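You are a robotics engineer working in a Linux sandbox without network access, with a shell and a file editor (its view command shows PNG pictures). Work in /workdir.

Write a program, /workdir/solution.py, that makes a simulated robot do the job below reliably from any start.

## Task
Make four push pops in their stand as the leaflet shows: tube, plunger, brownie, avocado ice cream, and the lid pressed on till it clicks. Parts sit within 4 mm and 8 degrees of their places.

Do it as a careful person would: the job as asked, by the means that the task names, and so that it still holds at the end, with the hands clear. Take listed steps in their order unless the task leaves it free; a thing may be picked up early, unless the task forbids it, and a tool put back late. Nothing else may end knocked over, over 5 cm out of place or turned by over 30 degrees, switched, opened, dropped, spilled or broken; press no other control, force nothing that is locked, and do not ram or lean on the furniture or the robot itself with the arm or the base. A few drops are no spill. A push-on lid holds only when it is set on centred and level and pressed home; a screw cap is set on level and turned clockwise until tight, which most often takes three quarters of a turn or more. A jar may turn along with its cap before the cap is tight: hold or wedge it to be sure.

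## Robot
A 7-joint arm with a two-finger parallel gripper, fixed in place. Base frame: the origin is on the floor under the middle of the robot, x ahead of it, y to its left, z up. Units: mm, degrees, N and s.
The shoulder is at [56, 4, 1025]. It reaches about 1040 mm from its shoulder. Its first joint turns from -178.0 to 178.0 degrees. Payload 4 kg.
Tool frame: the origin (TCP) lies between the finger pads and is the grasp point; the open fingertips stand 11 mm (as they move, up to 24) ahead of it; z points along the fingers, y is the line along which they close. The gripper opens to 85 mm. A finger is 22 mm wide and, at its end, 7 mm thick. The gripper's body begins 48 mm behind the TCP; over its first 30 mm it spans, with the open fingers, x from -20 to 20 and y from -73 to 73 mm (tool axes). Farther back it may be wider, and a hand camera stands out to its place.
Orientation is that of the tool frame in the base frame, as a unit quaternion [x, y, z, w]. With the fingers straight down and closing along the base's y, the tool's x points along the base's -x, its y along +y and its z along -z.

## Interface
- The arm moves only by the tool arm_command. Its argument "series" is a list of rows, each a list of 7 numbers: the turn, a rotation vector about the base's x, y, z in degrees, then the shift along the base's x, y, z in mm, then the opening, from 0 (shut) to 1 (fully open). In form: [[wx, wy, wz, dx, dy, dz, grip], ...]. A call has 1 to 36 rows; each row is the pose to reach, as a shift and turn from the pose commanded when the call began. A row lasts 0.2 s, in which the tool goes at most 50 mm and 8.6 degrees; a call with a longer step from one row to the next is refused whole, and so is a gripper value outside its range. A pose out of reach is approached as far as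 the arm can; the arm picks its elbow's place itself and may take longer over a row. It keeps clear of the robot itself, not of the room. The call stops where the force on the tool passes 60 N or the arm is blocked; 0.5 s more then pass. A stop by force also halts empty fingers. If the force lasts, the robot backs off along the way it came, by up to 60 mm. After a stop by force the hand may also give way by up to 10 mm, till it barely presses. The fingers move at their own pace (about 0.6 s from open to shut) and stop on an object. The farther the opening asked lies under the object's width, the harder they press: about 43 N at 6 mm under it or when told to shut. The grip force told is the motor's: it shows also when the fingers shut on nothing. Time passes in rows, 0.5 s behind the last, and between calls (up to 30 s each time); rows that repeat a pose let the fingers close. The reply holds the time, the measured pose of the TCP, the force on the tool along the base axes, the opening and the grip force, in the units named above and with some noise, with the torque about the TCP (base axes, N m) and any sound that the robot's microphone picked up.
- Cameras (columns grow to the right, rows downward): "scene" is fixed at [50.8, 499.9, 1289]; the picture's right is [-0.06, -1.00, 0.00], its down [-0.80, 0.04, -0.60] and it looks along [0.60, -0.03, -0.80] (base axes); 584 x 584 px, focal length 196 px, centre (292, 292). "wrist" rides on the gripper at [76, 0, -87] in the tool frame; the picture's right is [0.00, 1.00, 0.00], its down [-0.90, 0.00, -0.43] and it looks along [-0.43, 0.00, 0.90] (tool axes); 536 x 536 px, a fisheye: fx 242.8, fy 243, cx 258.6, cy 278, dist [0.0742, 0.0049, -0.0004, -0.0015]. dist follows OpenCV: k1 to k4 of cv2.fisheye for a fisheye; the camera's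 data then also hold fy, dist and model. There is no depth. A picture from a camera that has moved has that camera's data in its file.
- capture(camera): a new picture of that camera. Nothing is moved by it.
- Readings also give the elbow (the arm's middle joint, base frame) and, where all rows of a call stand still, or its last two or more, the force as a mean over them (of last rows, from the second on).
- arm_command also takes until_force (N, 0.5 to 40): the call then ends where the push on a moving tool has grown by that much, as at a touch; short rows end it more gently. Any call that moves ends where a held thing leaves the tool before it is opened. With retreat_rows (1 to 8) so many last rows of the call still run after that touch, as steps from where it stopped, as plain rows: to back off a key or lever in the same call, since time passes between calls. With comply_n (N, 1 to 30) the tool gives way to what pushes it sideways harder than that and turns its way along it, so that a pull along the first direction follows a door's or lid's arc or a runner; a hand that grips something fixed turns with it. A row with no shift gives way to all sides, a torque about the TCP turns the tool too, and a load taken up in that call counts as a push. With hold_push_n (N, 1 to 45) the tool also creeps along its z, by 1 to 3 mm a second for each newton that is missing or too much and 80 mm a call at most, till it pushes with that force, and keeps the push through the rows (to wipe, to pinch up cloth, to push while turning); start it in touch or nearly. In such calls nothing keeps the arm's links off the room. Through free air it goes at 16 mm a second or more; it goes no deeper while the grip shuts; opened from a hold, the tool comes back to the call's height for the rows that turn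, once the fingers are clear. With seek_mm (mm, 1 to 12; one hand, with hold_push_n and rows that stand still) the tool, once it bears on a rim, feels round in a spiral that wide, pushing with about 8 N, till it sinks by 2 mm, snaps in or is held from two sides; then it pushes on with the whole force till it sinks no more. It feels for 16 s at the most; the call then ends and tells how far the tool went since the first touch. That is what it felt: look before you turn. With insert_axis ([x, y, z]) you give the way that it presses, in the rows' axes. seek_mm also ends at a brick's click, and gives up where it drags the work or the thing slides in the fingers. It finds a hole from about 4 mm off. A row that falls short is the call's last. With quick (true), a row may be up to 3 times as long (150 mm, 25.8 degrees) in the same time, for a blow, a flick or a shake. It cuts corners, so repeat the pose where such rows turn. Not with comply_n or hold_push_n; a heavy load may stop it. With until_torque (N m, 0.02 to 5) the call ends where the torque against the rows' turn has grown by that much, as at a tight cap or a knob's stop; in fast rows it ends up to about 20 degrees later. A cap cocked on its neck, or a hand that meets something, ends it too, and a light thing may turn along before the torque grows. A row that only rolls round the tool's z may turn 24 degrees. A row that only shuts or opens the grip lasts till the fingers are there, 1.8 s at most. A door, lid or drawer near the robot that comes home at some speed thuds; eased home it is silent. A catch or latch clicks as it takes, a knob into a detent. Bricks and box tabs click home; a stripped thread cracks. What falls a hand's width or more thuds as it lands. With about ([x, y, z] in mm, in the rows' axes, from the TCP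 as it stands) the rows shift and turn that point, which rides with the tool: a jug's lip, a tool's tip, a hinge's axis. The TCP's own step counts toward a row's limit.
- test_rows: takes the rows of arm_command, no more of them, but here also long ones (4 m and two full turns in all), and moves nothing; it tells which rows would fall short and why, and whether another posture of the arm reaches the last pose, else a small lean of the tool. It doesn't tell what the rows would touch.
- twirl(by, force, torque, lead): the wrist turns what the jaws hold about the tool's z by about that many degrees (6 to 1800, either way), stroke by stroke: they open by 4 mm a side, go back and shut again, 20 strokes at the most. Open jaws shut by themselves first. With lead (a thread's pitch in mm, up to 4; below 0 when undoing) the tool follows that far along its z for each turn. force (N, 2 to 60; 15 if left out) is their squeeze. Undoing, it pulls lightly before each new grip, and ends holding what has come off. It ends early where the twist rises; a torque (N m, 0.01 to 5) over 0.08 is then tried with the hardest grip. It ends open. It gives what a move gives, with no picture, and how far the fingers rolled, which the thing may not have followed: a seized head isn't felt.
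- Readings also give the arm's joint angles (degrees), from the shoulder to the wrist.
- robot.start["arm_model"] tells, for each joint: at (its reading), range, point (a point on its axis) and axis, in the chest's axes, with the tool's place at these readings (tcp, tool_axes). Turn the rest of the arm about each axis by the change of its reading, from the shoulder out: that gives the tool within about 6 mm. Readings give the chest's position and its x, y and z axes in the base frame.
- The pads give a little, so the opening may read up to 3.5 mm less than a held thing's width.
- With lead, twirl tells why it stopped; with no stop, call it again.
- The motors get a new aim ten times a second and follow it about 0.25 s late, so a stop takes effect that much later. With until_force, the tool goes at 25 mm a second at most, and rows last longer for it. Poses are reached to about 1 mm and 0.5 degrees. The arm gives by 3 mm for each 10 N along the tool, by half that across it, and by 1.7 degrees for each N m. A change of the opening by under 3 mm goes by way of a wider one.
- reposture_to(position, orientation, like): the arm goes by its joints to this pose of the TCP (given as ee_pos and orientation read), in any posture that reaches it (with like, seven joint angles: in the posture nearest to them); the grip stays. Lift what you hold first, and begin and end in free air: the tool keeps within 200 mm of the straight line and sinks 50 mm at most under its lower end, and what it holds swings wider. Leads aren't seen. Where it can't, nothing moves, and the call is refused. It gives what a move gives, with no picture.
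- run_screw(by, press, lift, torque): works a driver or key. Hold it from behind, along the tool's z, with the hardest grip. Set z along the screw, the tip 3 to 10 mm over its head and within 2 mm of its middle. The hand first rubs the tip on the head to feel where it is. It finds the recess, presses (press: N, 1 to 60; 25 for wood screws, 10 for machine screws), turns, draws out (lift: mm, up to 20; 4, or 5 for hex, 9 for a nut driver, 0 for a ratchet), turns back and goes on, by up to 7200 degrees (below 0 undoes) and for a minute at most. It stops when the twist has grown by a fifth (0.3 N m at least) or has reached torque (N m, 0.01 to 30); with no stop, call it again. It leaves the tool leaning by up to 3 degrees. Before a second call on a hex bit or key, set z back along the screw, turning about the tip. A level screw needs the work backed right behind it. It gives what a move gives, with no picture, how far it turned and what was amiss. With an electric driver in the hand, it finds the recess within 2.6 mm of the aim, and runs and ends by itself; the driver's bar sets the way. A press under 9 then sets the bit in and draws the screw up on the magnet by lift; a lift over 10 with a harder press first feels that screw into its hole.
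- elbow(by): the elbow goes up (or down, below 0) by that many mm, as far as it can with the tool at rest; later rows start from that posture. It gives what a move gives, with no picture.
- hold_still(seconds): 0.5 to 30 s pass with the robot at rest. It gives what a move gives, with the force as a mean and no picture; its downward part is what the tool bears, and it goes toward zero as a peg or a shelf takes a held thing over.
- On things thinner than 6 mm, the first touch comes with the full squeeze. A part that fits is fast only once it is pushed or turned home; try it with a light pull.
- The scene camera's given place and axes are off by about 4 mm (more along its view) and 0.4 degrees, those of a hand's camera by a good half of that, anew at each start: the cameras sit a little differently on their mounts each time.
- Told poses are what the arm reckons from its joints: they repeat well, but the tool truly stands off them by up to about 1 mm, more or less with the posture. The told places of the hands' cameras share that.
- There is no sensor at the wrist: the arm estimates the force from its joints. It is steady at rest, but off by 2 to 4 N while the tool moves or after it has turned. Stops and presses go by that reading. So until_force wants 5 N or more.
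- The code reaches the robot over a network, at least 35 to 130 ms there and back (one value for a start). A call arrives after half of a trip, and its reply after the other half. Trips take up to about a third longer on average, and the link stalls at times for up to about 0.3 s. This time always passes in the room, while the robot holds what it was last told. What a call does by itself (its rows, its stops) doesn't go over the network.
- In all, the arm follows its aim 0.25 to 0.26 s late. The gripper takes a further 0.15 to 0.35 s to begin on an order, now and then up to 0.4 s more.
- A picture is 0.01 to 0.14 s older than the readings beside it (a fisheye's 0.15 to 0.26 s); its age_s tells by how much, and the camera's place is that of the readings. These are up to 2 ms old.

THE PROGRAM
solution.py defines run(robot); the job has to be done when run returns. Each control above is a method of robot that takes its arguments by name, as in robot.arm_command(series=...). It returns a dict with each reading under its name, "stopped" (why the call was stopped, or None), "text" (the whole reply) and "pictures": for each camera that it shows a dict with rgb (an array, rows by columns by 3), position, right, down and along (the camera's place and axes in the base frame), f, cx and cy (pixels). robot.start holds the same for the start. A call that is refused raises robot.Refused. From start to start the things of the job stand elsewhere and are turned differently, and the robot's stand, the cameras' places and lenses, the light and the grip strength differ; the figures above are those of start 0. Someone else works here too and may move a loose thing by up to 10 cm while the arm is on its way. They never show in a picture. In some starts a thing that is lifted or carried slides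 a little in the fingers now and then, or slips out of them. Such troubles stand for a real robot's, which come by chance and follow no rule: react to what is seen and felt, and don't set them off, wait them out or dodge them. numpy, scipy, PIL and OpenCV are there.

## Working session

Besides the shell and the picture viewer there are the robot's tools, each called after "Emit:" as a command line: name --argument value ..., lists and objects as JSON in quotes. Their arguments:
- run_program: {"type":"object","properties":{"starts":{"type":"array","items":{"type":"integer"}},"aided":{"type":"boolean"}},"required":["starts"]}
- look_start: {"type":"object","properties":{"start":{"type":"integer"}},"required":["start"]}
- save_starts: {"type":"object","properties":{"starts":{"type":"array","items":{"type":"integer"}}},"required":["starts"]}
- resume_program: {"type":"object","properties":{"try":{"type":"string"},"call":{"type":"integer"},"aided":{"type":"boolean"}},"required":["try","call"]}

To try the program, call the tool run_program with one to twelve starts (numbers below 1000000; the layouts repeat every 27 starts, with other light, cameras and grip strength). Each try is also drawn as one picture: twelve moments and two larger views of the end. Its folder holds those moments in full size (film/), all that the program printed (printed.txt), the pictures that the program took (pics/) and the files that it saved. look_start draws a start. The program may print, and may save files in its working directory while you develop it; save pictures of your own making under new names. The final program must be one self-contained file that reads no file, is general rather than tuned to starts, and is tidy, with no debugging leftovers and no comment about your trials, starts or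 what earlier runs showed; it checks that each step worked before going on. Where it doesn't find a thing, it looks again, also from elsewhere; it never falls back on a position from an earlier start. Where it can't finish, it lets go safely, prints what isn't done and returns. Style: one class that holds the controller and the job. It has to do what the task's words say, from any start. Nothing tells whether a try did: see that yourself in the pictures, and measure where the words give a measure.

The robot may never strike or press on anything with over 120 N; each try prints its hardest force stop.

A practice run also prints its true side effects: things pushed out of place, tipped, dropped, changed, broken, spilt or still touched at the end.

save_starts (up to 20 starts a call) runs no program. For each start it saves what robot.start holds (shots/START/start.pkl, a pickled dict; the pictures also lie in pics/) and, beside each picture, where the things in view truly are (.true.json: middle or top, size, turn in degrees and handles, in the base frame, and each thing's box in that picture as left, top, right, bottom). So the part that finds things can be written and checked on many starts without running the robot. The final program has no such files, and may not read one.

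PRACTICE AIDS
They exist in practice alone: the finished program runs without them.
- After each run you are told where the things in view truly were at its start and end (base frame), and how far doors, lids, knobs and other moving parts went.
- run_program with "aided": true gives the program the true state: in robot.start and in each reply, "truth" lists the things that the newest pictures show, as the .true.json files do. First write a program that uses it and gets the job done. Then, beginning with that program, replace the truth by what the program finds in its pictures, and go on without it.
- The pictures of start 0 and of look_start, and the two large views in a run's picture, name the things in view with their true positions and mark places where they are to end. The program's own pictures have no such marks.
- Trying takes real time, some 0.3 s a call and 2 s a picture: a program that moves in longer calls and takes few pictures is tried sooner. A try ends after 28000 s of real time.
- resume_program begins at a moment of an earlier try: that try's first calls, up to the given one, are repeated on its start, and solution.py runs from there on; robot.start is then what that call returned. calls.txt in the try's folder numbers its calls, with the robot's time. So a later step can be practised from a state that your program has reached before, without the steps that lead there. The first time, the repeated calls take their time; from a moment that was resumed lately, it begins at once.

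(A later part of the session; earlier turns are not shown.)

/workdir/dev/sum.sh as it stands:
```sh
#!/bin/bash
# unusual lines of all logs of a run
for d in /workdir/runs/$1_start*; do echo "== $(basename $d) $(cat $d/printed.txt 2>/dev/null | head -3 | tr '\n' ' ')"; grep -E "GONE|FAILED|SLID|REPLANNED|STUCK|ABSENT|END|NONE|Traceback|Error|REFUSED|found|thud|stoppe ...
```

Emit:
run_program --starts '[1,2,4,6,7,8,9,11,12,13,14,22]' --aided true

```text
start 1: the program ran to its end; ended at 1387 s after 832 calls; force stops 0; side effects: none; picture: runs/016_start1/film.png
truly, at the start (base frame, mm): push pop stand middle [414.0, -414.0, 786.0], turned -135.0 degrees; push pop tube middle [441.0, -106.0, 777.0], turned -139.0 degrees; plunger middle [450.0, -231.0, 753.0], turned -167.0 degrees; brownie round middle [131.0, -476.0, 755.0], turned -135.0 degrees; avocado ice cream round middle [47.0, -460.0, 755.0], turned -44.0 degrees; push pop tube middle [502.0, -159.0, 777.0], turned -135.0 degrees; plunger middle [308.0, -403.0, 752.0], turned -153.0 degrees; brownie round middle [211.0, -542.0, 755.0], turned 154.0 degrees; avocado ice cream round middle [132.0, -613.0, 759.0], turned -155.0 degrees; push pop tube middle [570.0, -253.0, 777.0], turned -92.0 degrees; plunger middle [318.0, -205.0, 752.0], turned -57.0 degrees; brownie round middle [419.0, -542.0, 751.0], turned -137.0 degrees; avocado ice cream round middle [248.0, -702.0, 759.0], turned -139.0 degrees; push pop tube middle [620.0, -330.0, 777.0], turned 139.0 degrees; plunger middle [167.0, -344.0, 752.0], turned -56.0 degrees; brownie round middle [28.0, -605.0, 751.0], turned 83.0 degrees
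truly, at the end (base frame, mm): push pop stand middle [414.0, -414.0, 786.0], turned -135.0 degrees; push pop tube middle [494.0, -333.0, 855.0], turned -139.0 degrees; avocado ice cream round middle [333.0, -495.0, 870.0], turned -121.0 degrees; push pop tube middle [440.0, -387.0, 855.0], turned -98.0 degrees; plunger middle [334.0, -494.0, 797.0], turned 147.0 degrees; brownie round middle [332.0, -495.0, 844.0], turned 150.0 degrees; push pop tube middle [386.0, -440.0, 855.0], turned -93.0 degrees; plunger middle [493.0, -333.0, 797.0], turned 150.0 degrees; brownie round middle [386.0, -440.0, 844.0], turned -28.0 degrees; push pop tube middle [333.0, -494.0, 855.0], turned 154.0 degrees; plunger middle [387.0, -440.0, 797.0], turned 149.0 degrees; brownie round middle [493.0, -332.0, 844.0], turned -104.0 degrees; push pop lid middle [494.0, -333.0, 890.0], turned 23.0 degrees; push pop lid middle [386.0, -440.0, 890.0], turned -83.0 degrees; push pop lid middle [333.0, -494.0, 890.0], turned -153.0 degrees; push pop lid middle [440.0, -387.0, 890.0], turned -161.0 degrees

start 2: the program ran to its end; ended at 1276 s after 810 calls; force stops 0; side effects: none; picture: runs/016_start2/film.png
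truly, at the start (base frame, mm): push pop stand middle [485.0, -50.0, 786.0], turned -90.0 degrees; push pop tube middle [279.0, 131.0, 777.0], turned -8.0 degrees; plunger middle [365.0, 97.0, 753.0], turned 72.0 degrees; brownie round middle [323.0, -450.0, 751.0], turned -16.0 degrees; avocado ice cream round middle [298.0, -299.0, 759.0], turned 7.0 degrees; push pop tube middle [375.0, 188.0, 777.0], turned -98.0 degrees; plunger middle [391.0, -25.0, 752.0], turned 113.0 degrees; brownie round middle [372.0, -320.0, 755.0], turned 81.0 degrees; avocado ice cream round middle [623.0, -345.0, 755.0], turned 81.0 degrees; push pop tube middle [651.0, 217.0, 777.0], turned -16.0 degrees; plunger middle [568.0, -49.0, 752.0], turned 106.0 degrees; brownie round middle [594.0, -130.0, 751.0], turned 85.0 degrees; avocado ice cream round middle [530.0, -288.0, 759.0], turned 7.0 degrees; push pop tube middle [572.0, 190.0, 777.0], turned -95.0 degrees; plunger middle [292.0, -147.0, 770.0], turned 115.0 degrees; brownie round middle [447.0, -428.0, 751.0], turned 156.0 degrees
truly, at the end (base frame, mm): push pop stand middle [485.0, -50.0, 786.0], turned -90.0 degrees; push pop tube middle [486.0, 64.0, 855.0], turned -173.0 degrees; plunger middle [485.0, -12.0, 797.0], turned 128.0 degrees; brownie round middle [485.0, 64.0, 844.0], turned 129.0 degrees; avocado ice cream round middle [484.0, -88.0, 870.0], turned 58.0 degrees; push pop tube middle [484.0, -12.0, 855.0], turned -98.0 degrees; brownie round middle [485.0, -88.0, 844.0], turned 87.0 degrees; avocado ice cream round middle [485.0, -164.0, 870.0], turned -104.0 degrees; push pop tube middle [485.0, -87.0, 855.0], turned -15.0 degrees; plunger middle [485.0, -87.0, 797.0], turned 140.0 degrees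; brownie round middle [485.0, -164.0, 844.0], turned 78.0 degrees; push pop tube middle [485.0, -164.0, 855.0], turned -95.0 degrees; brownie round middle [484.0, -12.0, 844.0], turned -70.0 degrees; push pop lid middle [486.0, 64.0, 890.0], turned -44.0 degrees; push pop lid middle [485.0, -87.0, 890.0], turned -90.0 degrees; push pop lid middle [484.0, -12.0, 890.0], turned -116.0 degrees

start 4: the program ran to its end; ended at 1383 s after 863 calls; force stops 0; side effects: none; picture: runs/016_start4/film.png
truly, at the start (base frame, mm): push pop stand middle [435.0, -200.0, 786.0], turned -90.0 degrees; push pop tube middle [237.0, 8.0, 777.0], turned -94.0 degrees; plunger middle [213.0, -133.0, 752.0], turned -176.0 degrees; brownie round middle [413.0, -458.0, 755.0], turned 108.0 degrees; avocado ice cream round middle [282.0, -586.0, 755.0], turned 117.0 degrees; push pop tube middle [342.0, 13.0, 777.0], turned -77.0 degrees; plunger middle [229.0, -184.0, 752.0], turned -43.0 degrees; brownie round middle [539.0, -338.0, 751.0], turned -119.0 degrees; avocado ice cream round middle [435.0, -529.0, 759.0], turned 8.0 degrees; push pop tube middle [443.0, 94.0, 777.0], turned -175.0 degrees; plunger middle [279.0, -90.0, 780.0], turned -63.0 degrees; brownie round middle [343.0, -202.0, 751.0], turned -84.0 degrees; avocado ice cream round middle [412.0, -589.0, 755.0], turned -98.0 degrees; push pop tube middle [448.0, 9.0, 777.0], turned -91.0 degrees; plunger middle [319.0, -357.0, 752.0], turned 142.0 degrees; brownie round middle [522.0, -492.0, 755.0], turned 66.0 degrees
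truly, at the end (base frame, mm): push pop stand middle [435.0, -200.0, 786.0], turned -90.0 degrees; push pop tube middle [435.0, -85.0, 855.0], turned 138.0 degrees; plunger middle [435.0, -86.0, 797.0], turned 108.0 degrees; brownie round middle [436.0, -238.0, 844.0], turned -84.0 degrees; avocado ice cream round middle [435.0, -238.0, 870.0], turned -104.0 degrees; plunger middle [435.0, -237.0, 797.0], turned 150.0 degrees; brownie round middle [435.0, -314.0, 844.0], turned -110.0 degrees; avocado ice cream round middle [435.0, -314.0, 870.0], turned -31.0 degrees; push pop tube middle [435.0, -238.0, 855.0], turned 172.0 degrees; plunger middle [436.0, -314.0, 797.0], turned -163.0 degrees; push pop tube middle [436.0, -314.0, 855.0], turned -98.0 degrees; brownie round middle [435.0, -85.0, 844.0], turned -70.0 degrees; avocado ice cream round middle [436.0, -84.0, 870.0], turned 10.0 degrees; push pop lid middle [435.0, -161.0, 890.0], turned -85.0 degrees; push pop lid middle [435.0, -238.0, 890.0], turned -53.0 degrees; push pop lid middle [435.0, -85.0, 890.0], turned 76.0 degrees

start 6: the program ran to its end; ended at 1218 s after 812 calls; force stops 0; side effects: none; picture: runs/016_start6/film.png
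truly, at the start (base frame, mm): push pop stand middle [574.0, 421.0, 786.0], turned 139.0 degrees; push pop tube middle [286.0, 291.0, 777.0], turned 148.0 degrees; plunger middle [521.0, 225.0, 752.0], turned -136.0 degrees; brownie round middle [872.0, 308.0, 751.0], turned 50.0 degrees; avocado ice cream round middle [838.0, 125.0, 755.0], turned 10.0 degrees; push pop tube middle [414.0, 436.0, 777.0], turned 142.0 degrees; plunger middle [198.0, 378.0, 751.0], turned 140.0 degrees; brownie round middle [564.0, 285.0, 751.0], turned 67.0 degrees; avocado ice cream round middle [653.0, 61.0, 759.0], turned -156.0 degrees; push pop tube middle [480.0, 339.0, 777.0], turned 0.0 degrees; plunger middle [366.0, 247.0, 752.0], turned 27.0 degrees; brownie round middle [656.0, 181.0, 755.0], turned 18.0 degrees; avocado ice cream round middle [594.0, 124.0, 759.0], turned -32.0 degrees; push pop tube middle [376.0, 598.0, 777.0], turned 178.0 degrees; plunger middle [462.0, 161.0, 753.0], turned 35.0 degrees; brownie round middle [764.0, 206.0, 755.0], turned -136.0 degrees
truly, at the end (base frame, mm): push pop stand middle [574.0, 421.0, 786.0], turned 139.0 degrees; push pop tube middle [660.0, 346.0, 855.0], turned 110.0 degrees; plunger middle [546.0, 448.0, 797.0], turned 152.0 degrees; brownie round middle [490.0, 496.0, 844.0], turned 61.0 degrees; avocado ice cream round middle [489.0, 496.0, 870.0], turned 89.0 degrees; push pop tube middle [489.0, 497.0, 855.0], turned 105.0 degrees; push pop tube middle [603.0, 397.0, 855.0], turned -45.0 degrees; brownie round middle [546.0, 448.0, 844.0], turned -81.0 degrees; avocado ice cream round middle [546.0, 447.0, 870.0], turned -128.0 degrees; push pop tube middle [546.0, 447.0, 855.0], turned 172.0 degrees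; avocado ice cream round middle [659.0, 346.0, 870.0], turned 60.0 degrees; push pop lid middle [546.0, 447.0, 890.0], turned -23.0 degrees; push pop lid middle [603.0, 397.0, 890.0], turned -52.0 degrees; push pop lid middle [489.0, 497.0, 890.0], turned -177.0 degrees; push pop lid middle [660.0, 346.0, 890.0], turned 155.0 degrees; plunger rack middle [410.0, 269.0, 760.0], turned -45.0 degrees

start 7: the program did not end by itself; ended at 58 s after 39 calls; force stops 0; side effects: none; picture: runs/016_start7/film.png
truly, at the start (base frame, mm): push pop stand middle [378.0, -378.0, 786.0], turned -135.0 degrees; push pop tube middle [425.0, -104.0, 777.0], turned 76.0 degrees; plunger middle [252.0, -167.0, 752.0], turned -22.0 degrees; brownie round middle [50.0, -473.0, 755.0], turned -24.0 degrees; avocado ice cream round middle [56.0, -607.0, 755.0], turned -97.0 degrees; push pop tube middle [469.0, -168.0, 777.0], turned -129.0 degrees; plunger middle [491.0, -423.0, 752.0], turned 118.0 degrees; brownie round middle [148.0, -493.0, 755.0], turned -135.0 degrees; avocado ice cream round middle [389.0, -512.0, 755.0], turned -150.0 degrees; push pop tube middle [520.0, -217.0, 777.0], turned -133.0 degrees; plunger middle [373.0, -258.0, 752.0], turned 137.0 degrees; brownie round middle [311.0, -679.0, 751.0], turned -115.0 degrees; avocado ice cream round middle [156.0, -712.0, 755.0], turned 131.0 degrees; push pop tube middle [582.0, -315.0, 777.0], turned -49.0 degrees; plunger middle [198.0, -390.0, 753.0], turned -79.0 degrees; brownie round middle [291.0, -757.0, 751.0], turned 61.0 degrees
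truly, at the end (base frame, mm): push pop stand middle [378.0, -378.0, 786.0], turned -135.0 degrees; push pop tube middle [425.0, -104.0, 777.0], turned 76.0 degrees; plunger middle [252.0, -167.0, 752.0], turned -22.0 degrees; brownie round middle [50.0, -473.0, 755.0], turned -24.0 degrees; avocado ice cream round middle [56.0, -607.0, 755.0], turned -97.0 degrees; push pop tube middle [469.0, -168.0, 777.0], turned -129.0 degrees; plunger middle [491.0, -423.0, 752.0], turned 118.0 degrees; brownie round middle [148.0, -493.0, 755.0], turned -135.0 degrees; avocado ice cream round middle [389.0, -512.0, 755.0], turned -150.0 degrees; push pop tube middle [520.0, -217.0, 777.0], turned -133.0 degrees; plunger middle [373.0, -258.0, 752.0], turned 137.0 degrees; brownie round middle [311.0, -679.0, 751.0], turned -115.0 degrees; avocado ice cream round middle [156.0, -712.0, 755.0], turned 131.0 degrees; push pop tube middle [582.0, -315.0, 777.0], turned -49.0 degrees; plunger middle [198.0, -390.0, 753.0], turned -79.0 degrees; brownie round middle [291.0, -757.0, 751.0], turned 61.0 degrees

start 8: the program did not end by itself; ended at 66 s after 39 calls; force stops 0; side effects: none; picture: runs/016_start8/film.png
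truly, at the start (base frame, mm): push pop stand middle [435.0, -200.0, 786.0], turned -90.0 degrees; push pop tube middle [325.0, 24.0, 777.0], turned -96.0 degrees; plunger middle [249.0, -37.0, 752.0], turned -65.0 degrees; brownie round middle [212.0, -268.0, 751.0], turned -76.0 degrees; avocado ice cream round middle [490.0, -535.0, 759.0], turned -142.0 degrees; push pop tube middle [506.0, 17.0, 777.0], turned 142.0 degrees; plunger middle [232.0, -142.0, 752.0], turned -153.0 degrees; brownie round middle [341.0, -458.0, 755.0], turned -33.0 degrees; avocado ice cream round middle [262.0, -433.0, 759.0], turned 175.0 degrees; push pop tube middle [420.0, 32.0, 777.0], turned 76.0 degrees; plunger middle [340.0, -135.0, 759.0], turned 93.0 degrees; brownie round middle [472.0, -428.0, 755.0], turned 3.0 degrees; avocado ice cream round middle [297.0, -591.0, 755.0], turned -136.0 degrees; push pop tube middle [539.0, -103.0, 777.0], turned 1.0 degrees; plunger middle [273.0, -339.0, 776.0], turned -171.0 degrees; brownie round middle [401.0, -591.0, 751.0], turned -135.0 degrees
truly, at the end (base frame, mm): push pop stand middle [435.0, -200.0, 786.0], turned -90.0 degrees; push pop tube middle [325.0, 24.0, 777.0], turned -96.0 degrees; plunger middle [249.0, -37.0, 752.0], turned -65.0 degrees; brownie round middle [212.0, -268.0, 751.0], turned -76.0 degrees; push pop tube middle [506.0, 17.0, 777.0], turned 142.0 degrees; plunger middle [232.0, -142.0, 752.0], turned -153.0 degrees; brownie round middle [341.0, -458.0, 755.0], turned -33.0 degrees; avocado ice cream round middle [262.0, -433.0, 759.0], turned 175.0 degrees; push pop tube middle [420.0, 32.0, 777.0], turned 76.0 degrees; plunger middle [340.0, -135.0, 759.0], turned 93.0 degrees; brownie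 round middle [472.0, -428.0, 755.0], turned 3.0 degrees; avocado ice cream round middle [297.0, -591.0, 755.0], turned -136.0 degrees; push pop tube middle [539.0, -103.0, 777.0], turned 1.0 degrees; plunger middle [273.0, -339.0, 776.0], turned -171.0 degrees; avocado ice cream round middle [646.0, -486.0, 755.0], turned -113.0 degrees; push pop lid middle [243.0, 49.0, 749.0], turned -96.0 degrees

start 9: the program ran to its end; ended at 2393 s after 1109 calls; force stops 0; side effects: none; picture: runs/016_start9/film.png
truly, at the start (base frame, mm): push pop stand middle [449.0, 378.0, 786.0], turned -45.0 degrees; push pop tube middle [139.0, 405.0, 777.0], turned 47.0 degrees; plunger middle [210.0, 311.0, 753.0], turned -148.0 degrees; brownie round middle [719.0, 185.0, 755.0], turned -147.0 degrees; avocado ice cream round middle [500.0, 80.0, 759.0], turned -97.0 degrees; push pop tube middle [215.0, 465.0, 777.0], turned -74.0 degrees; plunger middle [317.0, 366.0, 753.0], turned 68.0 degrees; brownie round middle [278.0, 238.0, 751.0], turned -72.0 degrees; avocado ice cream round middle [663.0, 106.0, 759.0], turned -139.0 degrees; push pop tube middle [276.0, 535.0, 777.0], turned -19.0 degrees; plunger middle [404.0, 143.0, 753.0], turned 90.0 degrees; brownie round middle [569.0, 138.0, 755.0], turned 87.0 degrees; avocado ice cream round middle [627.0, 1.0, 755.0], turned -113.0 degrees; push pop tube middle [330.0, 591.0, 777.0], turned -38.0 degrees; plunger middle [457.0, 230.0, 753.0], turned -137.0 degrees; brownie round middle [500.0, 485.0, 751.0], turned -6.0 degrees
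truly, at the end (base frame, mm): push pop stand middle [449.0, 378.0, 786.0], turned -45.0 degrees; push pop tube middle [369.0, 458.0, 855.0], turned 3.0 degrees; brownie round middle [719.0, 185.0, 755.0], turned -147.0 degrees; push pop tube middle [476.0, 352.0, 855.0], turned -120.0 degrees; plunger middle [369.0, 458.0, 797.0], turned 114.0 degrees; brownie round middle [369.0, 458.0, 844.0], turned 104.0 degrees; avocado ice cream round middle [369.0, 458.0, 870.0], turned -66.0 degrees; push pop tube middle [530.0, 298.0, 855.0], turned -19.0 degrees; plunger middle [531.0, 298.0, 797.0], turned -169.0 degrees; push pop tube middle [422.0, 406.0, 855.0], turned -38.0 degrees; plunger middle [457.0, 230.0, 753.0], turned -137.0 degrees; brownie round middle [530.0, 299.0, 844.0], turned -16.0 degrees; avocado ice cream round middle [803.0, 333.0, 755.0], turned -153.0 degrees; push pop lid middle [530.0, 298.0, 890.0], turned 0.0 degrees; push pop lid middle [369.0, 458.0, 890.0], turned 169.0 degrees; push pop lid middle [476.0, 352.0, 890.0], turned 92.0 degrees
Not done: push pop 3 lacks its plunger, brownie, ice cream, lid.

start 11: the program ran to its end; ended at 1413 s after 854 calls; force stops 0; side effects: none; picture: runs/016_start11/film.png
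truly, at the start (base frame, mm): push pop stand middle [414.0, 343.0, 786.0], turned -45.0 degrees; push pop tube middle [110.0, 356.0, 777.0], turned 1.0 degrees; plunger middle [348.0, 109.0, 752.0], turned -25.0 degrees; brownie round middle [425.0, 15.0, 751.0], turned 100.0 degrees; avocado ice cream round middle [491.0, -77.0, 755.0], turned 104.0 degrees; push pop tube middle [191.0, 446.0, 777.0], turned 89.0 degrees; plunger middle [289.0, 180.0, 752.0], turned -103.0 degrees; brownie round middle [528.0, 112.0, 755.0], turned -45.0 degrees; avocado ice cream round middle [536.0, 35.0, 759.0], turned -145.0 degrees; push pop tube middle [282.0, 524.0, 777.0], turned -54.0 degrees; plunger middle [462.0, 164.0, 753.0], turned -148.0 degrees; brownie round middle [716.0, 298.0, 751.0], turned -4.0 degrees; avocado ice cream round middle [611.0, 106.0, 759.0], turned -22.0 degrees; push pop tube middle [348.0, 708.0, 777.0], turned 40.0 degrees; plunger middle [363.0, 228.0, 753.0], turned -143.0 degrees; brownie round middle [577.0, 324.0, 751.0], turned -116.0 degrees
truly, at the end (base frame, mm): push pop stand middle [414.0, 343.0, 786.0], turned -45.0 degrees; push pop tube middle [387.0, 370.0, 855.0], turned 1.0 degrees; brownie round middle [494.0, 264.0, 844.0], turned 105.0 degrees; avocado ice cream round middle [491.0, -77.0, 755.0], turned 104.0 degrees; push pop tube middle [494.0, 263.0, 855.0], turned 89.0 degrees; plunger middle [441.0, 316.0, 797.0], turned 164.0 degrees; avocado ice cream round middle [494.0, 263.0, 870.0], turned -148.0 degrees; push pop tube middle [441.0, 316.0, 855.0], turned -131.0 degrees; brownie round middle [716.0, 298.0, 751.0], turned -4.0 degrees; avocado ice cream round middle [441.0, 315.0, 870.0], turned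 -21.0 degrees; plunger middle [364.0, 228.0, 753.0], turned -141.0 degrees; brownie round middle [441.0, 316.0, 844.0], turned -97.0 degrees; push pop lid middle [441.0, 316.0, 890.0], turned -162.0 degrees; push pop lid middle [333.0, 424.0, 890.0], turned -82.0 degrees; push pop lid middle [173.0, 557.0, 749.0], turned -54.0 degrees; push pop lid middle [494.0, 263.0, 890.0], turned 3.0 degrees
Not done: push pop 3 lacks its plunger, brownie, ice cream, lid.

start 12: the program ran to its end; ended at 1308 s after 842 calls; force stops 0; side effects: none; picture: runs/016_start12/film.png
truly, at the start (base frame, mm): push pop stand middle [381.0, 373.0, 786.0], turned 136.0 degrees; push pop tube middle [99.0, 432.0, 777.0], turned -62.0 degrees; plunger middle [196.0, 376.0, 752.0], turned 149.0 degrees; brownie round middle [441.0, 95.0, 755.0], turned -45.0 degrees; avocado ice cream round middle [554.0, 3.0, 755.0], turned -49.0 degrees; push pop tube middle [158.0, 480.0, 777.0], turned -45.0 degrees; plunger middle [327.0, 128.0, 753.0], turned -68.0 degrees; brownie round middle [520.0, 169.0, 755.0], turned -93.0 degrees; avocado ice cream round middle [607.0, 147.0, 759.0], turned -29.0 degrees; push pop tube middle [429.0, 457.0, 777.0], turned -44.0 degrees; plunger middle [165.0, 275.0, 752.0], turned 40.0 degrees; brownie round middle [735.0, 335.0, 751.0], turned -23.0 degrees; avocado ice cream round middle [387.0, 52.0, 755.0], turned -79.0 degrees; push pop tube middle [263.0, 587.0, 777.0], turned -151.0 degrees; plunger middle [259.0, 195.0, 752.0], turned 88.0 degrees; brownie round middle [706.0, 271.0, 751.0], turned 137.0 degrees
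truly, at the end (base frame, mm): push pop stand middle [381.0, 373.0, 786.0], turned 136.0 degrees; push pop tube middle [408.0, 346.0, 855.0], turned -107.0 degrees; plunger middle [299.0, 453.0, 797.0], turned 146.0 degrees; brownie round middle [301.0, 453.0, 844.0], turned 173.0 degrees; avocado ice cream round middle [300.0, 453.0, 870.0], turned 23.0 degrees; push pop tube middle [300.0, 453.0, 855.0], turned -90.0 degrees; plunger middle [354.0, 401.0, 797.0], turned 114.0 degrees; brownie round middle [462.0, 292.0, 844.0], turned 153.0 degrees; push pop tube middle [354.0, 400.0, 855.0], turned -43.0 degrees; plunger middle [462.0, 292.0, 797.0], turned 147.0 degrees; brownie round middle [354.0, 401.0, 844.0], turned -18.0 degrees; push pop tube middle [463.0, 293.0, 855.0], turned -150.0 degrees; push pop lid middle [300.0, 453.0, 890.0], turned -23.0 degrees; push pop lid middle [408.0, 346.0, 890.0], turned 157.0 degrees; push pop lid middle [463.0, 293.0, 890.0], turned 52.0 degrees; push pop lid middle [354.0, 400.0, 890.0], turned -81.0 degrees

start 13: the program ran to its end; ended at 1298 s after 782 calls; force stops 0; side effects: none; picture: runs/016_start13/film.png
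truly, at the start (base frame, mm): push pop stand middle [402.0, 329.0, 786.0], turned -43.0 degrees; push pop tube middle [144.0, 343.0, 777.0], turned 89.0 degrees; plunger middle [227.0, 311.0, 780.0], turned -45.0 degrees; brownie round middle [617.0, 189.0, 755.0], turned -143.0 degrees; avocado ice cream round middle [441.0, -6.0, 755.0], turned 78.0 degrees; push pop tube middle [199.0, 422.0, 777.0], turned -46.0 degrees; plunger middle [434.0, 196.0, 753.0], turned -98.0 degrees; brownie round middle [244.0, 188.0, 751.0], turned 80.0 degrees; avocado ice cream round middle [609.0, 86.0, 759.0], turned 33.0 degrees; push pop tube middle [323.0, 560.0, 777.0], turned 56.0 degrees; plunger middle [316.0, 278.0, 752.0], turned 19.0 degrees; brownie round middle [756.0, 243.0, 751.0], turned -93.0 degrees; avocado ice cream round middle [536.0, 147.0, 759.0], turned 105.0 degrees; push pop tube middle [323.0, 675.0, 777.0], turned 71.0 degrees; plunger middle [368.0, 116.0, 752.0], turned -118.0 degrees; brownie round middle [513.0, 408.0, 751.0], turned 119.0 degrees
truly, at the end (base frame, mm): push pop stand middle [402.0, 329.0, 786.0], turned -43.0 degrees; push pop tube middle [374.0, 355.0, 855.0], turned 89.0 degrees; push pop tube middle [319.0, 406.0, 855.0], turned -84.0 degrees; brownie round middle [244.0, 188.0, 751.0], turned 80.0 degrees; push pop tube middle [486.0, 251.0, 855.0], turned 57.0 degrees; plunger middle [316.0, 278.0, 752.0], turned 19.0 degrees; brownie round middle [319.0, 406.0, 844.0], turned -96.0 degrees; avocado ice cream round middle [319.0, 406.0, 870.0], turned -170.0 degrees; push pop tube middle [429.0, 303.0, 855.0], turned 26.0 degrees; plunger middle [318.0, 406.0, 797.0], turned 100.0 degrees; brownie round middle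 [487.0, 252.0, 844.0], turned 131.0 degrees; avocado ice cream round middle [687.0, 163.0, 759.0], turned -45.0 degrees; push pop lid middle [319.0, 406.0, 890.0], turned -153.0 degrees; push pop lid middle [486.0, 251.0, 890.0], turned -79.0 degrees; push pop lid middle [261.0, 497.0, 749.0], turned -44.0 degrees; push pop lid middle [429.0, 303.0, 890.0], turned 3.0 degrees
Not done: push pop 3 lacks its plunger, brownie, ice cream, lid.

start 14: the program ran to its end; ended at 1503 s after 892 calls; force stops 0; side effects: none; picture: runs/016_start14/film.png
truly, at the start (base frame, mm): push pop stand middle [503.0, -95.0, 786.0], turned 99.0 degrees; push pop tube middle [378.0, 128.0, 777.0], turned -79.0 degrees; plunger middle [382.0, 46.0, 759.0], turned -94.0 degrees; brownie round middle [379.0, -344.0, 755.0], turned -90.0 degrees; avocado ice cream round middle [379.0, -420.0, 759.0], turned -90.0 degrees; push pop tube middle [453.0, 127.0, 777.0], turned -94.0 degrees; plunger middle [306.0, 23.0, 753.0], turned 160.0 degrees; brownie round middle [312.0, -203.0, 751.0], turned 107.0 degrees; avocado ice cream round middle [532.0, -491.0, 755.0], turned -88.0 degrees; push pop tube middle [557.0, 140.0, 777.0], turned -81.0 degrees; plunger middle [380.0, -136.0, 780.0], turned -90.0 degrees; brownie round middle [309.0, -311.0, 751.0], turned 81.0 degrees; avocado ice cream round middle [706.0, -461.0, 755.0], turned -139.0 degrees; push pop tube middle [641.0, 37.0, 777.0], turned -80.0 degrees; plunger middle [318.0, -132.0, 753.0], turned 173.0 degrees; brownie round middle [449.0, -407.0, 755.0], turned 49.0 degrees
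truly, at the end (base frame, mm): push pop stand middle [503.0, -95.0, 786.0], turned 99.0 degrees; push pop tube middle [497.0, -58.0, 855.0], turned -79.0 degrees; brownie round middle [484.0, 18.0, 844.0], turned 160.0 degrees; avocado ice cream round middle [521.0, -207.0, 870.0], turned 106.0 degrees; push pop tube middle [509.0, -133.0, 855.0], turned -87.0 degrees; plunger middle [484.0, 18.0, 797.0], turned 139.0 degrees; push pop tube middle [522.0, -207.0, 855.0], turned -80.0 degrees; plunger middle [523.0, -207.0, 797.0], turned 59.0 degrees; brownie round middle [509.0, -132.0, 844.0], turned 128.0 degrees; avocado ice cream round middle [485.0, 19.0, 870.0], turned -57.0 degrees; push pop tube middle [485.0, 18.0, 855.0], turned -74.0 degrees; plunger middle [509.0, -132.0, 797.0], turned 146.0 degrees; brownie round middle [522.0, -207.0, 844.0], turned 38.0 degrees; push pop lid middle [522.0, -207.0, 890.0], turned -165.0 degrees; push pop lid middle [509.0, -133.0, 890.0], turned 92.0 degrees; push pop lid middle [497.0, -58.0, 890.0], turned 90.0 degrees

start 22: the program ran to its end; ended at 1706 s after 878 calls; force stops 0; side effects: none; picture: runs/016_start22/film.png
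truly, at the start (base frame, mm): push pop stand middle [378.0, 378.0, 786.0], turned -45.0 degrees; push pop tube middle [69.0, 365.0, 777.0], turned -178.0 degrees; plunger middle [172.0, 389.0, 753.0], turned 110.0 degrees; brownie round middle [514.0, 156.0, 755.0], turned 100.0 degrees; avocado ice cream round middle [494.0, 42.0, 759.0], turned -45.0 degrees; push pop tube middle [389.0, 733.0, 777.0], turned -155.0 degrees; plunger middle [384.0, 521.0, 752.0], turned -61.0 degrees; brownie round middle [540.0, -13.0, 751.0], turned 37.0 degrees; avocado ice cream round middle [486.0, -43.0, 755.0], turned -128.0 degrees; push pop tube middle [191.0, 523.0, 777.0], turned -158.0 degrees; plunger middle [200.0, 230.0, 751.0], turned 162.0 degrees; brownie round middle [748.0, 253.0, 751.0], turned -138.0 degrees; avocado ice cream round middle [550.0, 364.0, 755.0], turned -140.0 degrees; push pop tube middle [285.0, 599.0, 777.0], turned 74.0 degrees; plunger middle [262.0, 191.0, 753.0], turned -134.0 degrees; brownie round middle [666.0, 107.0, 751.0], turned -27.0 degrees
truly, at the end (base frame, mm): push pop stand middle [378.0, 378.0, 786.0], turned -45.0 degrees; push pop tube middle [405.0, 352.0, 855.0], turned 137.0 degrees; plunger middle [405.0, 352.0, 797.0], turned 110.0 degrees; brownie round middle [458.0, 298.0, 844.0], turned -36.0 degrees; push pop tube middle [297.0, 460.0, 855.0], turned 175.0 degrees; brownie round middle [352.0, 405.0, 844.0], turned 80.0 degrees; push pop tube middle [352.0, 406.0, 855.0], turned -158.0 degrees; brownie round middle [405.0, 352.0, 844.0], turned -126.0 degrees; avocado ice cream round middle [458.0, 298.0, 870.0], turned -143.0 degrees; push pop tube middle [458.0, 298.0, 855.0], turned 74.0 degrees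; avocado ice cream round middle [406.0, 352.0, 870.0], turned -36.0 degrees; push pop lid middle [352.0, 406.0, 890.0], turned -34.0 degrees; push pop lid middle [458.0, 298.0, 890.0], turned 82.0 degrees; push pop lid middle [297.0, 460.0, 890.0], turned 28.0 degrees; push pop lid middle [405.0, 352.0, 890.0], turned 82.0 degrees; plunger rack middle [269.0, 269.0, 760.0], turned -45.0 degrees
```

```bash
cd /workdir; dev/sum.sh 016 130 | grep -v "found plunger.*tilt 7[3-6] sc 0.[5-9]" ; grep -c snap runs/016_start*/log.txt | tr '\n' ' ' | sed 's/runs.016_start//g; s/.log.txt//g'; python dev/stats1.py 016
```

```text
== 016_start1 
  held #188 SLID [ 0.4  0.4 -1.5] lean 2.6 [0.77, 0.61, 0.44] z 973.6 t[ -0.6   0.7 855. ]/0 p[  0.8   2.1 942. ]/2
PLAN #204 plunger [-109.8  -55.6  761.7] -> [120.  240.  763.1] cost 1.3 lean 65.0 w 7+14 tilt 13 23s
  held #221 SLID [1.6 0.7 1.6] lean 0.3 [0.5, 0.77, 0.89] z 837.0 p[ -0.7   0.  832. ]/78
PLAN #276 plunger [-129.2  170.9  761.8] -> [-50.  230.  763.1] cost 1.8 lean -122.0 w 8+14 tilt 16 44s
PLAN #354 plunger [-222.6   49.4  761.7] -> [-50.  230.  763.1] cost 1.8 lean -165.4 w 8+14 tilt 16 32s
  held #551 SLID [1.2 0.  4.4] lean 0.3 [0.76, 0.77, 0.93] z 912.5 t[  1.   -0.1 855. ]/0 p[  0.3   0.6 797. ]/0 b[  1.    1.3 912
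END [5, 5, 5, 5] calls 832 t 1387.2 real 2077
== 016_start11 Not done: push pop 3 lacks its plunger, brownie, ice cream, lid. 
  GONE #181 plunger [-218.7   -0.9  761.6] [0.8, 0.49, 0.2] z 772 p[ 15.3 -26.2 752. ]/74
    found plunger [-218.2   -0.5  762.2] tilt 70 sc 0.57 p[ 14.9 -26.6 752. ]/74
  pick #196 FAILED corr [ 0.3  0.6 -0.2] w 85.3
  GONE #206 plunger [-240.3 -130.6  761.5] [1.0, 0.79, 0.3] z 772 p[ 28.5  11.5 752. ]/74
  pick #221 FAILED corr [-0.7 -0.5 -0.1] w 85.3
PLAN #255 plunger [ -85.5 -131.5  761.6] -> [ 50.  230.  763.2] cost 1.3 lean 95.0 w 7+14 tilt 21 39s
  GONE #300 plunger [ 57.1 239.6 761.2] [1.0, -0.02, 0.0] z 844 
  pick #314 FAILED corr [ 0.5  0.4 -0. ] w 85.3
  GONE #317 lid [ -2.  307.  745.5] [1.0, 0.05, 0.36] z 1005 
    found lid [-19.3 322.5 745.5] tilt 0 sc 0.75 
  pick #329 FAILED corr [ 0.5 -0.3 -0. ] w 85.3
PLAN #365 plunger [-218.2   -0.5  762.2] -> [ 30.  240.  763.3] cost 2.0 lean -126.6 w 8+14 tilt 21 69s
PLAN #437 NONE 30s
PLAN #473 NONE 21s
PLAN #509 NONE 24s
END [5, 5, 1, 5] calls 854 t 1412.6 real 2164
== 016_start12 
PLAN #204 plunger [-97.7 143.1 761.1] -> [110.  210.  763.3] cost 1.9 lean 123.3 w 8+14 tilt 27 58s
PLAN #283 plunger [-240.9 -120.6  761.2] -> [ 40.  230.  763.2] cost 1.2 lean -80.0 w 7+14 tilt 6 56s
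  held #339 SLID [ 2.4  0.6 -0.3] lean 0.1 [0.75, 0.59, 0.45] z 972.3 p[  3.1  -0.8 938. ]/1 t[  1.7  -0.7 855. ]/0
PLAN #355 plunger [-192.8  -61.3  761.7] -> [ 40.  230.  763.2] cost 1.4 lean -70.0 w 7+14 tilt 5 26s
END [5, 5, 5, 5] calls 842 t 1308.2 real 2053
== 016_start13 Not done: push pop 3 lacks its plunger, brownie, ice cream, lid. 
PLAN #204 plunger [-187.8  -91.5  761.6] -> [130.  150.  763.3] cost 2.0 lean 106.9 w 8+14 tilt 28 40s
  #232 arm_command ["stopped in row 7: the force on the tool changed by as much as was asked; the commanded pose now lies on the r
  #237 arm_command ["stopped in row 7: the force on the tool changed by as much as was asked; the commanded pose now lies on the r
  lower #237 FAILED
  #242 arm_command ["stopped in row 7: the force on the tool changed by as much as was asked; the commanded pose now lies on the r
PLAN #293 plunger [ -68.7 -143.7  761.8] -> [130.  150.  763.1] cost 1.8 lean 107.8 w 8+14 tilt 21 73s
PLAN #365 NONE 26s
PLAN #401 NONE 38s
PLAN #437 NONE 23s
END [5, 5, 1, 5] calls 782 t 1298.2 real 2091
== 016_start14 
    found plunger [239.2 135.6 760.8] tilt 62 sc 0.36 
  GONE #49 plunger [239.2 135.6 760.8] [0.78, 0.29, 0.93] z 812 
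    found plunger [196.4 -51.6 761.7] tilt 102 sc 0.37 
  pick #100 FAILED corr [-0.2 -0.3  0.1] w 85.3
PLAN #267 plunger [-180.6   22.1  761.7] -> [130.   30.  763.2] cost 1.6 lean -95.0 w 7+14 tilt 23 30s
PLAN #339 plunger [-161.1  173.9  761.4] -> [140.  170.  763.3] cost 1.9 lean -151.5 w 8+14 tilt 22 47s
  GONE #349 plunger [-160.7  174.1  761.4] [0.82, 0.43, 0.11] z 790 p[-14.  -26.9 753. ]/74
  pick #364 FAILED corr [0.3 0.2 0. ] w 85.3
PLAN #364 plunger [-127.8  165.5  761.7] -> [140.  100.  763.2] cost 2.1 lean -85.0 w 43+14 tilt 8 27s
END [5, 5, 5, 5] calls 892 t 1502.4 real 2192
== 016_start2 
  #62 arm_command ["stopped in row 7: the force on the tool changed by as much as was asked; the commanded pose now lies on the ro
PLAN #245 plunger [-90.9 137.3 761.8] -> [ 90.  220.  763.1] cost 1.2 lean -80.0 w 43+14 tilt 5 57s
  pick #248 FAILED corr [ 1.4  4.5 -0. ] w 84.7
PLAN #248 plunger [-89.5 141.7 761.8] -> [ 90.  220.  763.1] cost 1.2 lean -80.0 w 43+14 tilt 5 33s
PLAN #325 plunger [-65.2  34.9 761.4] -> [ 90.  220.  763.1] cost 1.3 lean -80.0 w 7+14 tilt 10 36s
  held #690 SLID [ 0.1  0.3 -6.4] lean -0.1 [0.67, 0.76, 0.93] z 967.6 a[ -0.5   0.  870. ]/0 b[ -0.5   0.  844. ]/0 t[ -1.5   1. 
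  bring #695 REPLANNED w 55.8
END [5, 5, 5, 5] calls 810 t 1275.8 real 1956
== 016_start22 
PLAN #171 plunger [ 75.1 103.8 761.7] -> [110.  210.  763.3] cost 1.2 lean -75.0 w 7+14 tilt 0 24s
PLAN #243 plunger [-203.4   32.9  761.3] -> [110.  210.  763.3] cost 1.3 lean 60.0 w 7+14 tilt 14 35s
  held #260 SLID [ 6.8  0.3 -0.5] lean 17.5 [0.5, 0.8, 0.85] z 837.0 p[ -0.2   0.2 839. ]/93
  bring #265 REPLANNED w 6.7
PLAN #320 plunger [-215.7  -20.4  761.5] -> [110.  210.  763.3] cost 1.8 lean 131.7 w 8+14 tilt 18 37s
PLAN #392 plunger [-110.8  140.1  761.4] -> [-40.  230.  763.3] cost 2.8 lean 172.5 w 8+14 tilt 54 36s
  pick #395 FAILED corr [-1.7  3.7 -0. ] w 85.3
PLAN #395 plunger [-109.4  143.9  761.4] -> [-40.  230.  763.2] cost 2.2 lean -65.0 w 43+14 tilt 9 18s
END [5, 5, 5, 5] calls 878 t 1705.2 real 2409
== 016_start4 
  GONE #49 tube [  7.9 293.1 777. ] [1.0, -0.07, 0.67] z 812 
    found tube [ 54.1 337.4 777. ] tilt 0 sc 0.71 t[  0.   -0.1 777. ]/0
  pick #64 FAILED corr [-0.1 -0.3 -0. ] w 85.1
PLAN #265 plunger [ -98.7 -131.9  761.4] -> [-110.  -280.   763.1] cost 1.8 lean 157.3 w 8+14 tilt 16 37s
  #298 arm_command ["stopped in row 7: the force on the tool changed by as much as was asked; the commanded pose now lies on the r
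  lower #298 FAILED
PLAN #356 plunger [-225.2   95.6  761.8] -> [-110.  -280.   763.1] cost 1.9 lean -146.2 w 8+14 tilt 27 33s
  #384 arm_command ["stopped in row 7: the force on the tool changed by as much as was asked; the commanded pose now lies on the r
  #389 arm_command ["stopped in row 7: the force on the tool changed by as much as was asked; the commanded pose now lies on the r
  lower #389 FAILED
END [5, 5, 5, 5] calls 863 t 1382.5 real 2048
== 016_start6 
PLAN #239 plunger [-178.8  -59.8  761.6] -> [-190.   230.   763.1] cost 1.8 lean -123.6 w 8+14 tilt 16 53s
  #262 arm_command ["stopped in row 7: the force on the tool changed by as much as was asked; the commanded pose now lies on the r
  #267 arm_command ["stopped in row 7: the force on the tool changed by as much as was asked; the commanded pose now lies on the r
  #272 arm_command ["stopped in row 7: the force on the tool changed by as much as was asked; the commanded pose now lies on the r
  lower #272 FAILED
  #277 arm_command ["stopped in row 7: the force on the tool changed by as much as was asked; the commanded pose now lies on the r
PLAN #327 plunger [-280.7   13.1  761.6] -> [-190.   230.   763.3] cost 1.8 lean -122.2 w 8+14 tilt 17 49s
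  #704 arm_command ['heard: snap', "stopped in row 9: the force on the tool changed by as much as was asked; the commanded pose no
  NOTE pressed True
END [5, 5, 5, 5] calls 812 t 1217.5 real 1955
== 016_start7 
== 016_start8 
== 016_start9 Not done: push pop 3 lacks its plunger, brownie, ice cream, lid. 
PLAN #209 plunger [-98.1 -79.9 761.5] -> [-50.  230.  763.3] cost 1.8 lean 123.8 w 8+14 tilt 16 54s
  GONE #219 plunger [-98.4 -80.  761.6] [0.79, 0.5, 0.23] z 792 p[ -1.9 -31.  753. ]/74
  pick #234 FAILED corr [-0.1 -0.3  0. ] w 85.1
PLAN #234 plunger [-90.1  56.2 761.8] -> [-50.  230.  763.3] cost 2.2 lean -107.1 w 8+14 tilt 21 28s
PLAN #306 plunger [-210.   150.9  761.6] -> [ 70.  240.  763.2] cost 1.9 lean 70.0 w 7+14 tilt 15 39s
PLAN #380 plunger [-97.9 -80.  761.5] -> [-50.  230.  763.3] cost 1.9 lean 123.6 w 8+14 tilt 17 31s
  GONE #390 plunger [-98.1 -79.5 761.5] [0.78, 0.58, 0.24] z 791 p[ -2.2 -31.5 753. ]/74
  pick #405 FAILED corr [-0.5  0.2  0. ] w 84.8
PLAN #405 plunger [-97.5 -80.  761.5] -> [-50.  230.  763.3] cost 1.9 lean 123.6 w 8+14 tilt 17 23s
  GONE #415 plunger [-98.1 -79.7 761.5] [0.78, 0.58, 0.24] z 792 p[ -2.2 -31.3 753. ]/74
  pick #430 FAILED corr [-0.6 -0.3  0. ] w 85.1
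PLAN #430 plunger [-97.5 -80.2 761.5] -> [-50.  230.  763.3] cost 1.9 lean 123.6 w 8+14 tilt 17 32s
  GONE #440 plunger [-98.3 -79.9 761.5] [0.78, 0.54, 0.23] z 792 p[ -2.  -31.1 753. ]/74
  pick #455 FAILED corr [-0.7 -0.3  0. ] w 85.1
PLAN #455 plunger [-98.  -80.  761.5] -> [-50.  230.  763.3] cost 1.9 lean 123.6 w 8+14 tilt 17 20s
  GONE #465 plunger [-98.1 -79.9 761.5] [0.79, 0.58, 0.25] z 791 p[ -2.2 -31.1 753. ]/74
  pick #480 FAILED corr [-0.2 -0.   0. ] w 85.1
PLAN #480 plunger [-98.  -80.1 761.5] -> [-50.  230.  763.3] cost 1.9 lean 123.6 w 8+14 tilt 17 21s
  GONE #490 plunger [-97.8 -79.8 761.5] [0.79, 0.54, 0.25] z 792 p[ -2.5 -31.2 753. ]/74
  pick #505 FAILED corr [-0.   0.4 -0. ] w 85.1
PLAN #505 plunger [-97.7 -80.1 761.5] -> [-50.  230.  763.3] cost 1.9 lean 123.6 w 8+14 tilt 17 22s
  GONE #515 plunger [-97.9 -79.7 761.5] [0.79, 0.57, 0.26] z 791 p[ -2.4 -31.3 753. ]/74
  pick #530 FAILED corr [-0.4  0.1 -0. ] w 85.1
PLAN #530 plunger [-97.8 -80.  761.5] -> [-50.  230.  763.3] cost 1.9 lean 123.6 w 8+14 tilt 17 22s
  GONE #540 plunger [-98.  -79.4 761.5] [0.8, 0.54, 0.26] z 791 p[ -2.3 -31.7 753. ]/74
  pick #555 FAILED corr [-0.6  0.3  0. ] w 85.1
PLAN #555 plunger [-98.1 -80.2 761.5] -> [-50.  230.  763.3] cost 1.9 lean 123.6 w 8+14 tilt 17 26s
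  GONE #565 plunger [-98.  -79.9 761.5] [0.8, 0.53, 0.26] z 792 p[ -2.3 -31.1 753. ]/74
  pick #580 FAILED corr [-0.2  0.3  0. ] w 85.1
PLAN #580 plunger [-97.7 -80.2 761.5] -> [-50.  230.  763.3] cost 1.9 lean 123.6 w 8+14 tilt 17 24s
  GONE #590 plunger [-98.1 -79.4 761.5] [0.79, 0.55, 0.23] z 791 p[ -2.2 -31.6 753. ]/74
  pick #605 FAILED corr [-0.9  0.3  0. ] w 85.1
PLAN #605 plunger [-97.7 -80.2 761.5] -> [-50.  230.  763.3] cost 1.9 lean 123.6 w 8+14 tilt 17 20s
  GONE #615 plunger [-98.5 -80.  761.5] [0.78, 0.53, 0.23] z 792 p[ -1.8 -31.  753. ]/74
  pick #630 FAILED corr [-0.7 -0.3  0. ] w 84.8
PLAN #630 plunger [-97.8 -80.3 761.5] -> [-50.  230.  763.3] cost 1.9 lean 123.6 w 8+14 tilt 17 20s
  GONE #640 plunger [-97.9 -79.6 761.5] [0.79, 0.56, 0.24] z 792 p[ -2.4 -31.4 753. ]/74
  pick #655 FAILED corr [-0.5  0.4  0. ] w 85.1
PLAN #655 plunger [-98.  -79.8 761.5] -> [-50.  230.  763.3] cost 1.9 lean 123.6 w 8+14 tilt 17 21s
  GONE #665 plunger [-98.1 -79.5 761.5] [0.78, 0.56, 0.23] z 792 p[ -2.2 -31.5 753. ]/74
  pick #680 FAILED corr [-0.3  0.2  0. ] w 84.8
PLAN #680 plunger [-98.  -79.9 761.5] -> [-50.  230.  763.3] cost 1.9 lean 123.6 w 8+14 tilt 17 21s
  GONE #690 plunger [-97.9 -79.5 761.5] [0.82, 0.56, 0.25] z 792 p[ -2.4 -31.5 753. ]/74
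  pick #705 FAILED corr [-0.2  0.4  0. ] w 85.1
PLAN #705 plunger [-97.8 -79.9 761.5] -> [-50.  230.  763.3] cost 1.9 lean 123.5 w 8+14 tilt 17 19s
  GONE #715 plunger [-98.3 -79.5 761.5] [0.77, 0.57, 0.22] z 792 p[ -2.  -31.5 753. ]/74
  pick #730 FAILED corr [-0.6 -0.1  0. ] w 85.1
  GONE #913 ice cream [ 170.8 -319.9  755. ] [1.0, 0.05, 0.0] z 777 
    found ice cream [ 218.6 -282.8  755. ] tilt 0 sc 0.75 
  pick #928 FAILED corr [ 0.1 -0.7 -0. ] w 85.1
  #1019 arm_command ["stopped in row 9: the force on the tool changed by as much as was asked; the commanded pose now lies on the 
  held #1022 SLID [ 0.1 -0.1  0.2] lean 15.9 [0.81, 0.78, 0.93] z 905.3 t[ -1.4   0.3 855. ]/0 p[ -2.1  -0.4 797. ]/0 b[ -2.1  -0.
  lower #1022 FAILED
    found lid [ 30.8 277.1 745.5] tilt 0 sc 0.75 
END [5, 5, 1, 5] calls 1109 t 2392.4 real 3183
1:4 11:3 12:4 13:3 14:4 2:4 22:4 4:4 6:4 7:0 8:0 9:3 tube 40 edges [0.58 0.61 0.63] colour [0.52 0.57 0.68] tube err [0.64 1.42 1.5 ] held90 [0.5 0.3 0.3 0.5] fit [0.47 0.52]
plunger 37 edges [0.62 0.65 0.74] colour [0.85 0.91 0.93] tube err [0.67 1.27 1.52] held90 [0.6 0.5 0.6 0.4] fit [0.24 0.54]
brownie 37 edges [0.65 0.66 0.72] colour [0.77 0.81 0.89] tube err [0.64 1.26 1.64] held90 [0.37 0.4  0.3  0.1 ] fit [0.7  0.75]
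ice cream 37 edges [0.72 0.74 0.76] colour [0.84 0.93 0.93] tube err [0.64 1.32 1.66] held90 [0.37 0.4  0.27 0.3 ] fit [0.57 0.64]
lid 37 edges [0.75 0.76 0.78] colour [0.84 0.86 0.86] tube err [0.7  1.33 1.89] held90 [0.3 0.4 0.3 0.2] fit [0.65 0.71]
```

```bash
cd /workdir; for s in 7 8; do ls -la --time-style=full-iso runs/016_start$s | cut -c24-; tail -2 runs/016_start$s/calls.txt | cut -c1-200; cat runs/016_start$s/printed.txt runs/016_start$s/log.txt | cut -c1-200; done; sed -n 38,41p runs/016_start1/calls.txt | cut -c1-100; free -m; nproc; cat /sys/fs/cgroup/memory.max /sys/fs/cgroup/memory.events 2>/dev/null
```

```text
nt    4096 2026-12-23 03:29:04.440298088 +0000 .
nt    4096 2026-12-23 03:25:50.496289908 +0000 ..
nt     794 1970-01-01 00:00:00.000000000 +0000 calls.txt
nt    4096 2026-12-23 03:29:04.292298082 +0000 film
nt 1185487 1970-01-01 00:00:00.000000000 +0000 film.png
nt       0 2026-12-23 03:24:50.464287376 +0000 log.txt
nt    4096 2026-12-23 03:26:15.493886220 +0000 pics
nt       0 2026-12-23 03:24:50.172771314 +0000 printed.txt
nt   88085 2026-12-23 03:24:49.668016673 +0000 solution.py
38 58.3 s hold_still
39 58.3 s capture

nt    4096 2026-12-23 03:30:22.396301376 +0000 .
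nt    4096 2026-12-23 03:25:50.496289908 +0000 ..
nt     796 1970-01-01 00:00:00.000000000 +0000 calls.txt
nt    4096 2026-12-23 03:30:21.980301359 +0000 film
nt 1188172 1970-01-01 00:00:00.000000000 +0000 film.png
nt       0 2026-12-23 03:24:53.444287501 +0000 log.txt
nt    4096 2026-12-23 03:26:25.193134878 +0000 pics
nt       0 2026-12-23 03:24:53.076287486 +0000 printed.txt
nt   88085 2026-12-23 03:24:52.590524003 +0000 solution.py
38 65.5 s hold_still
39 65.6 s capture
38 60.1 s hold_still
39 60.2 s capture
40 98.7 s reposture_to
41 99.8 s hold_still
               total        used        free      shared  buff/cache   available
Mem:            3984         378        3489          13         351        3606
Swap:              0           0           0
2
```

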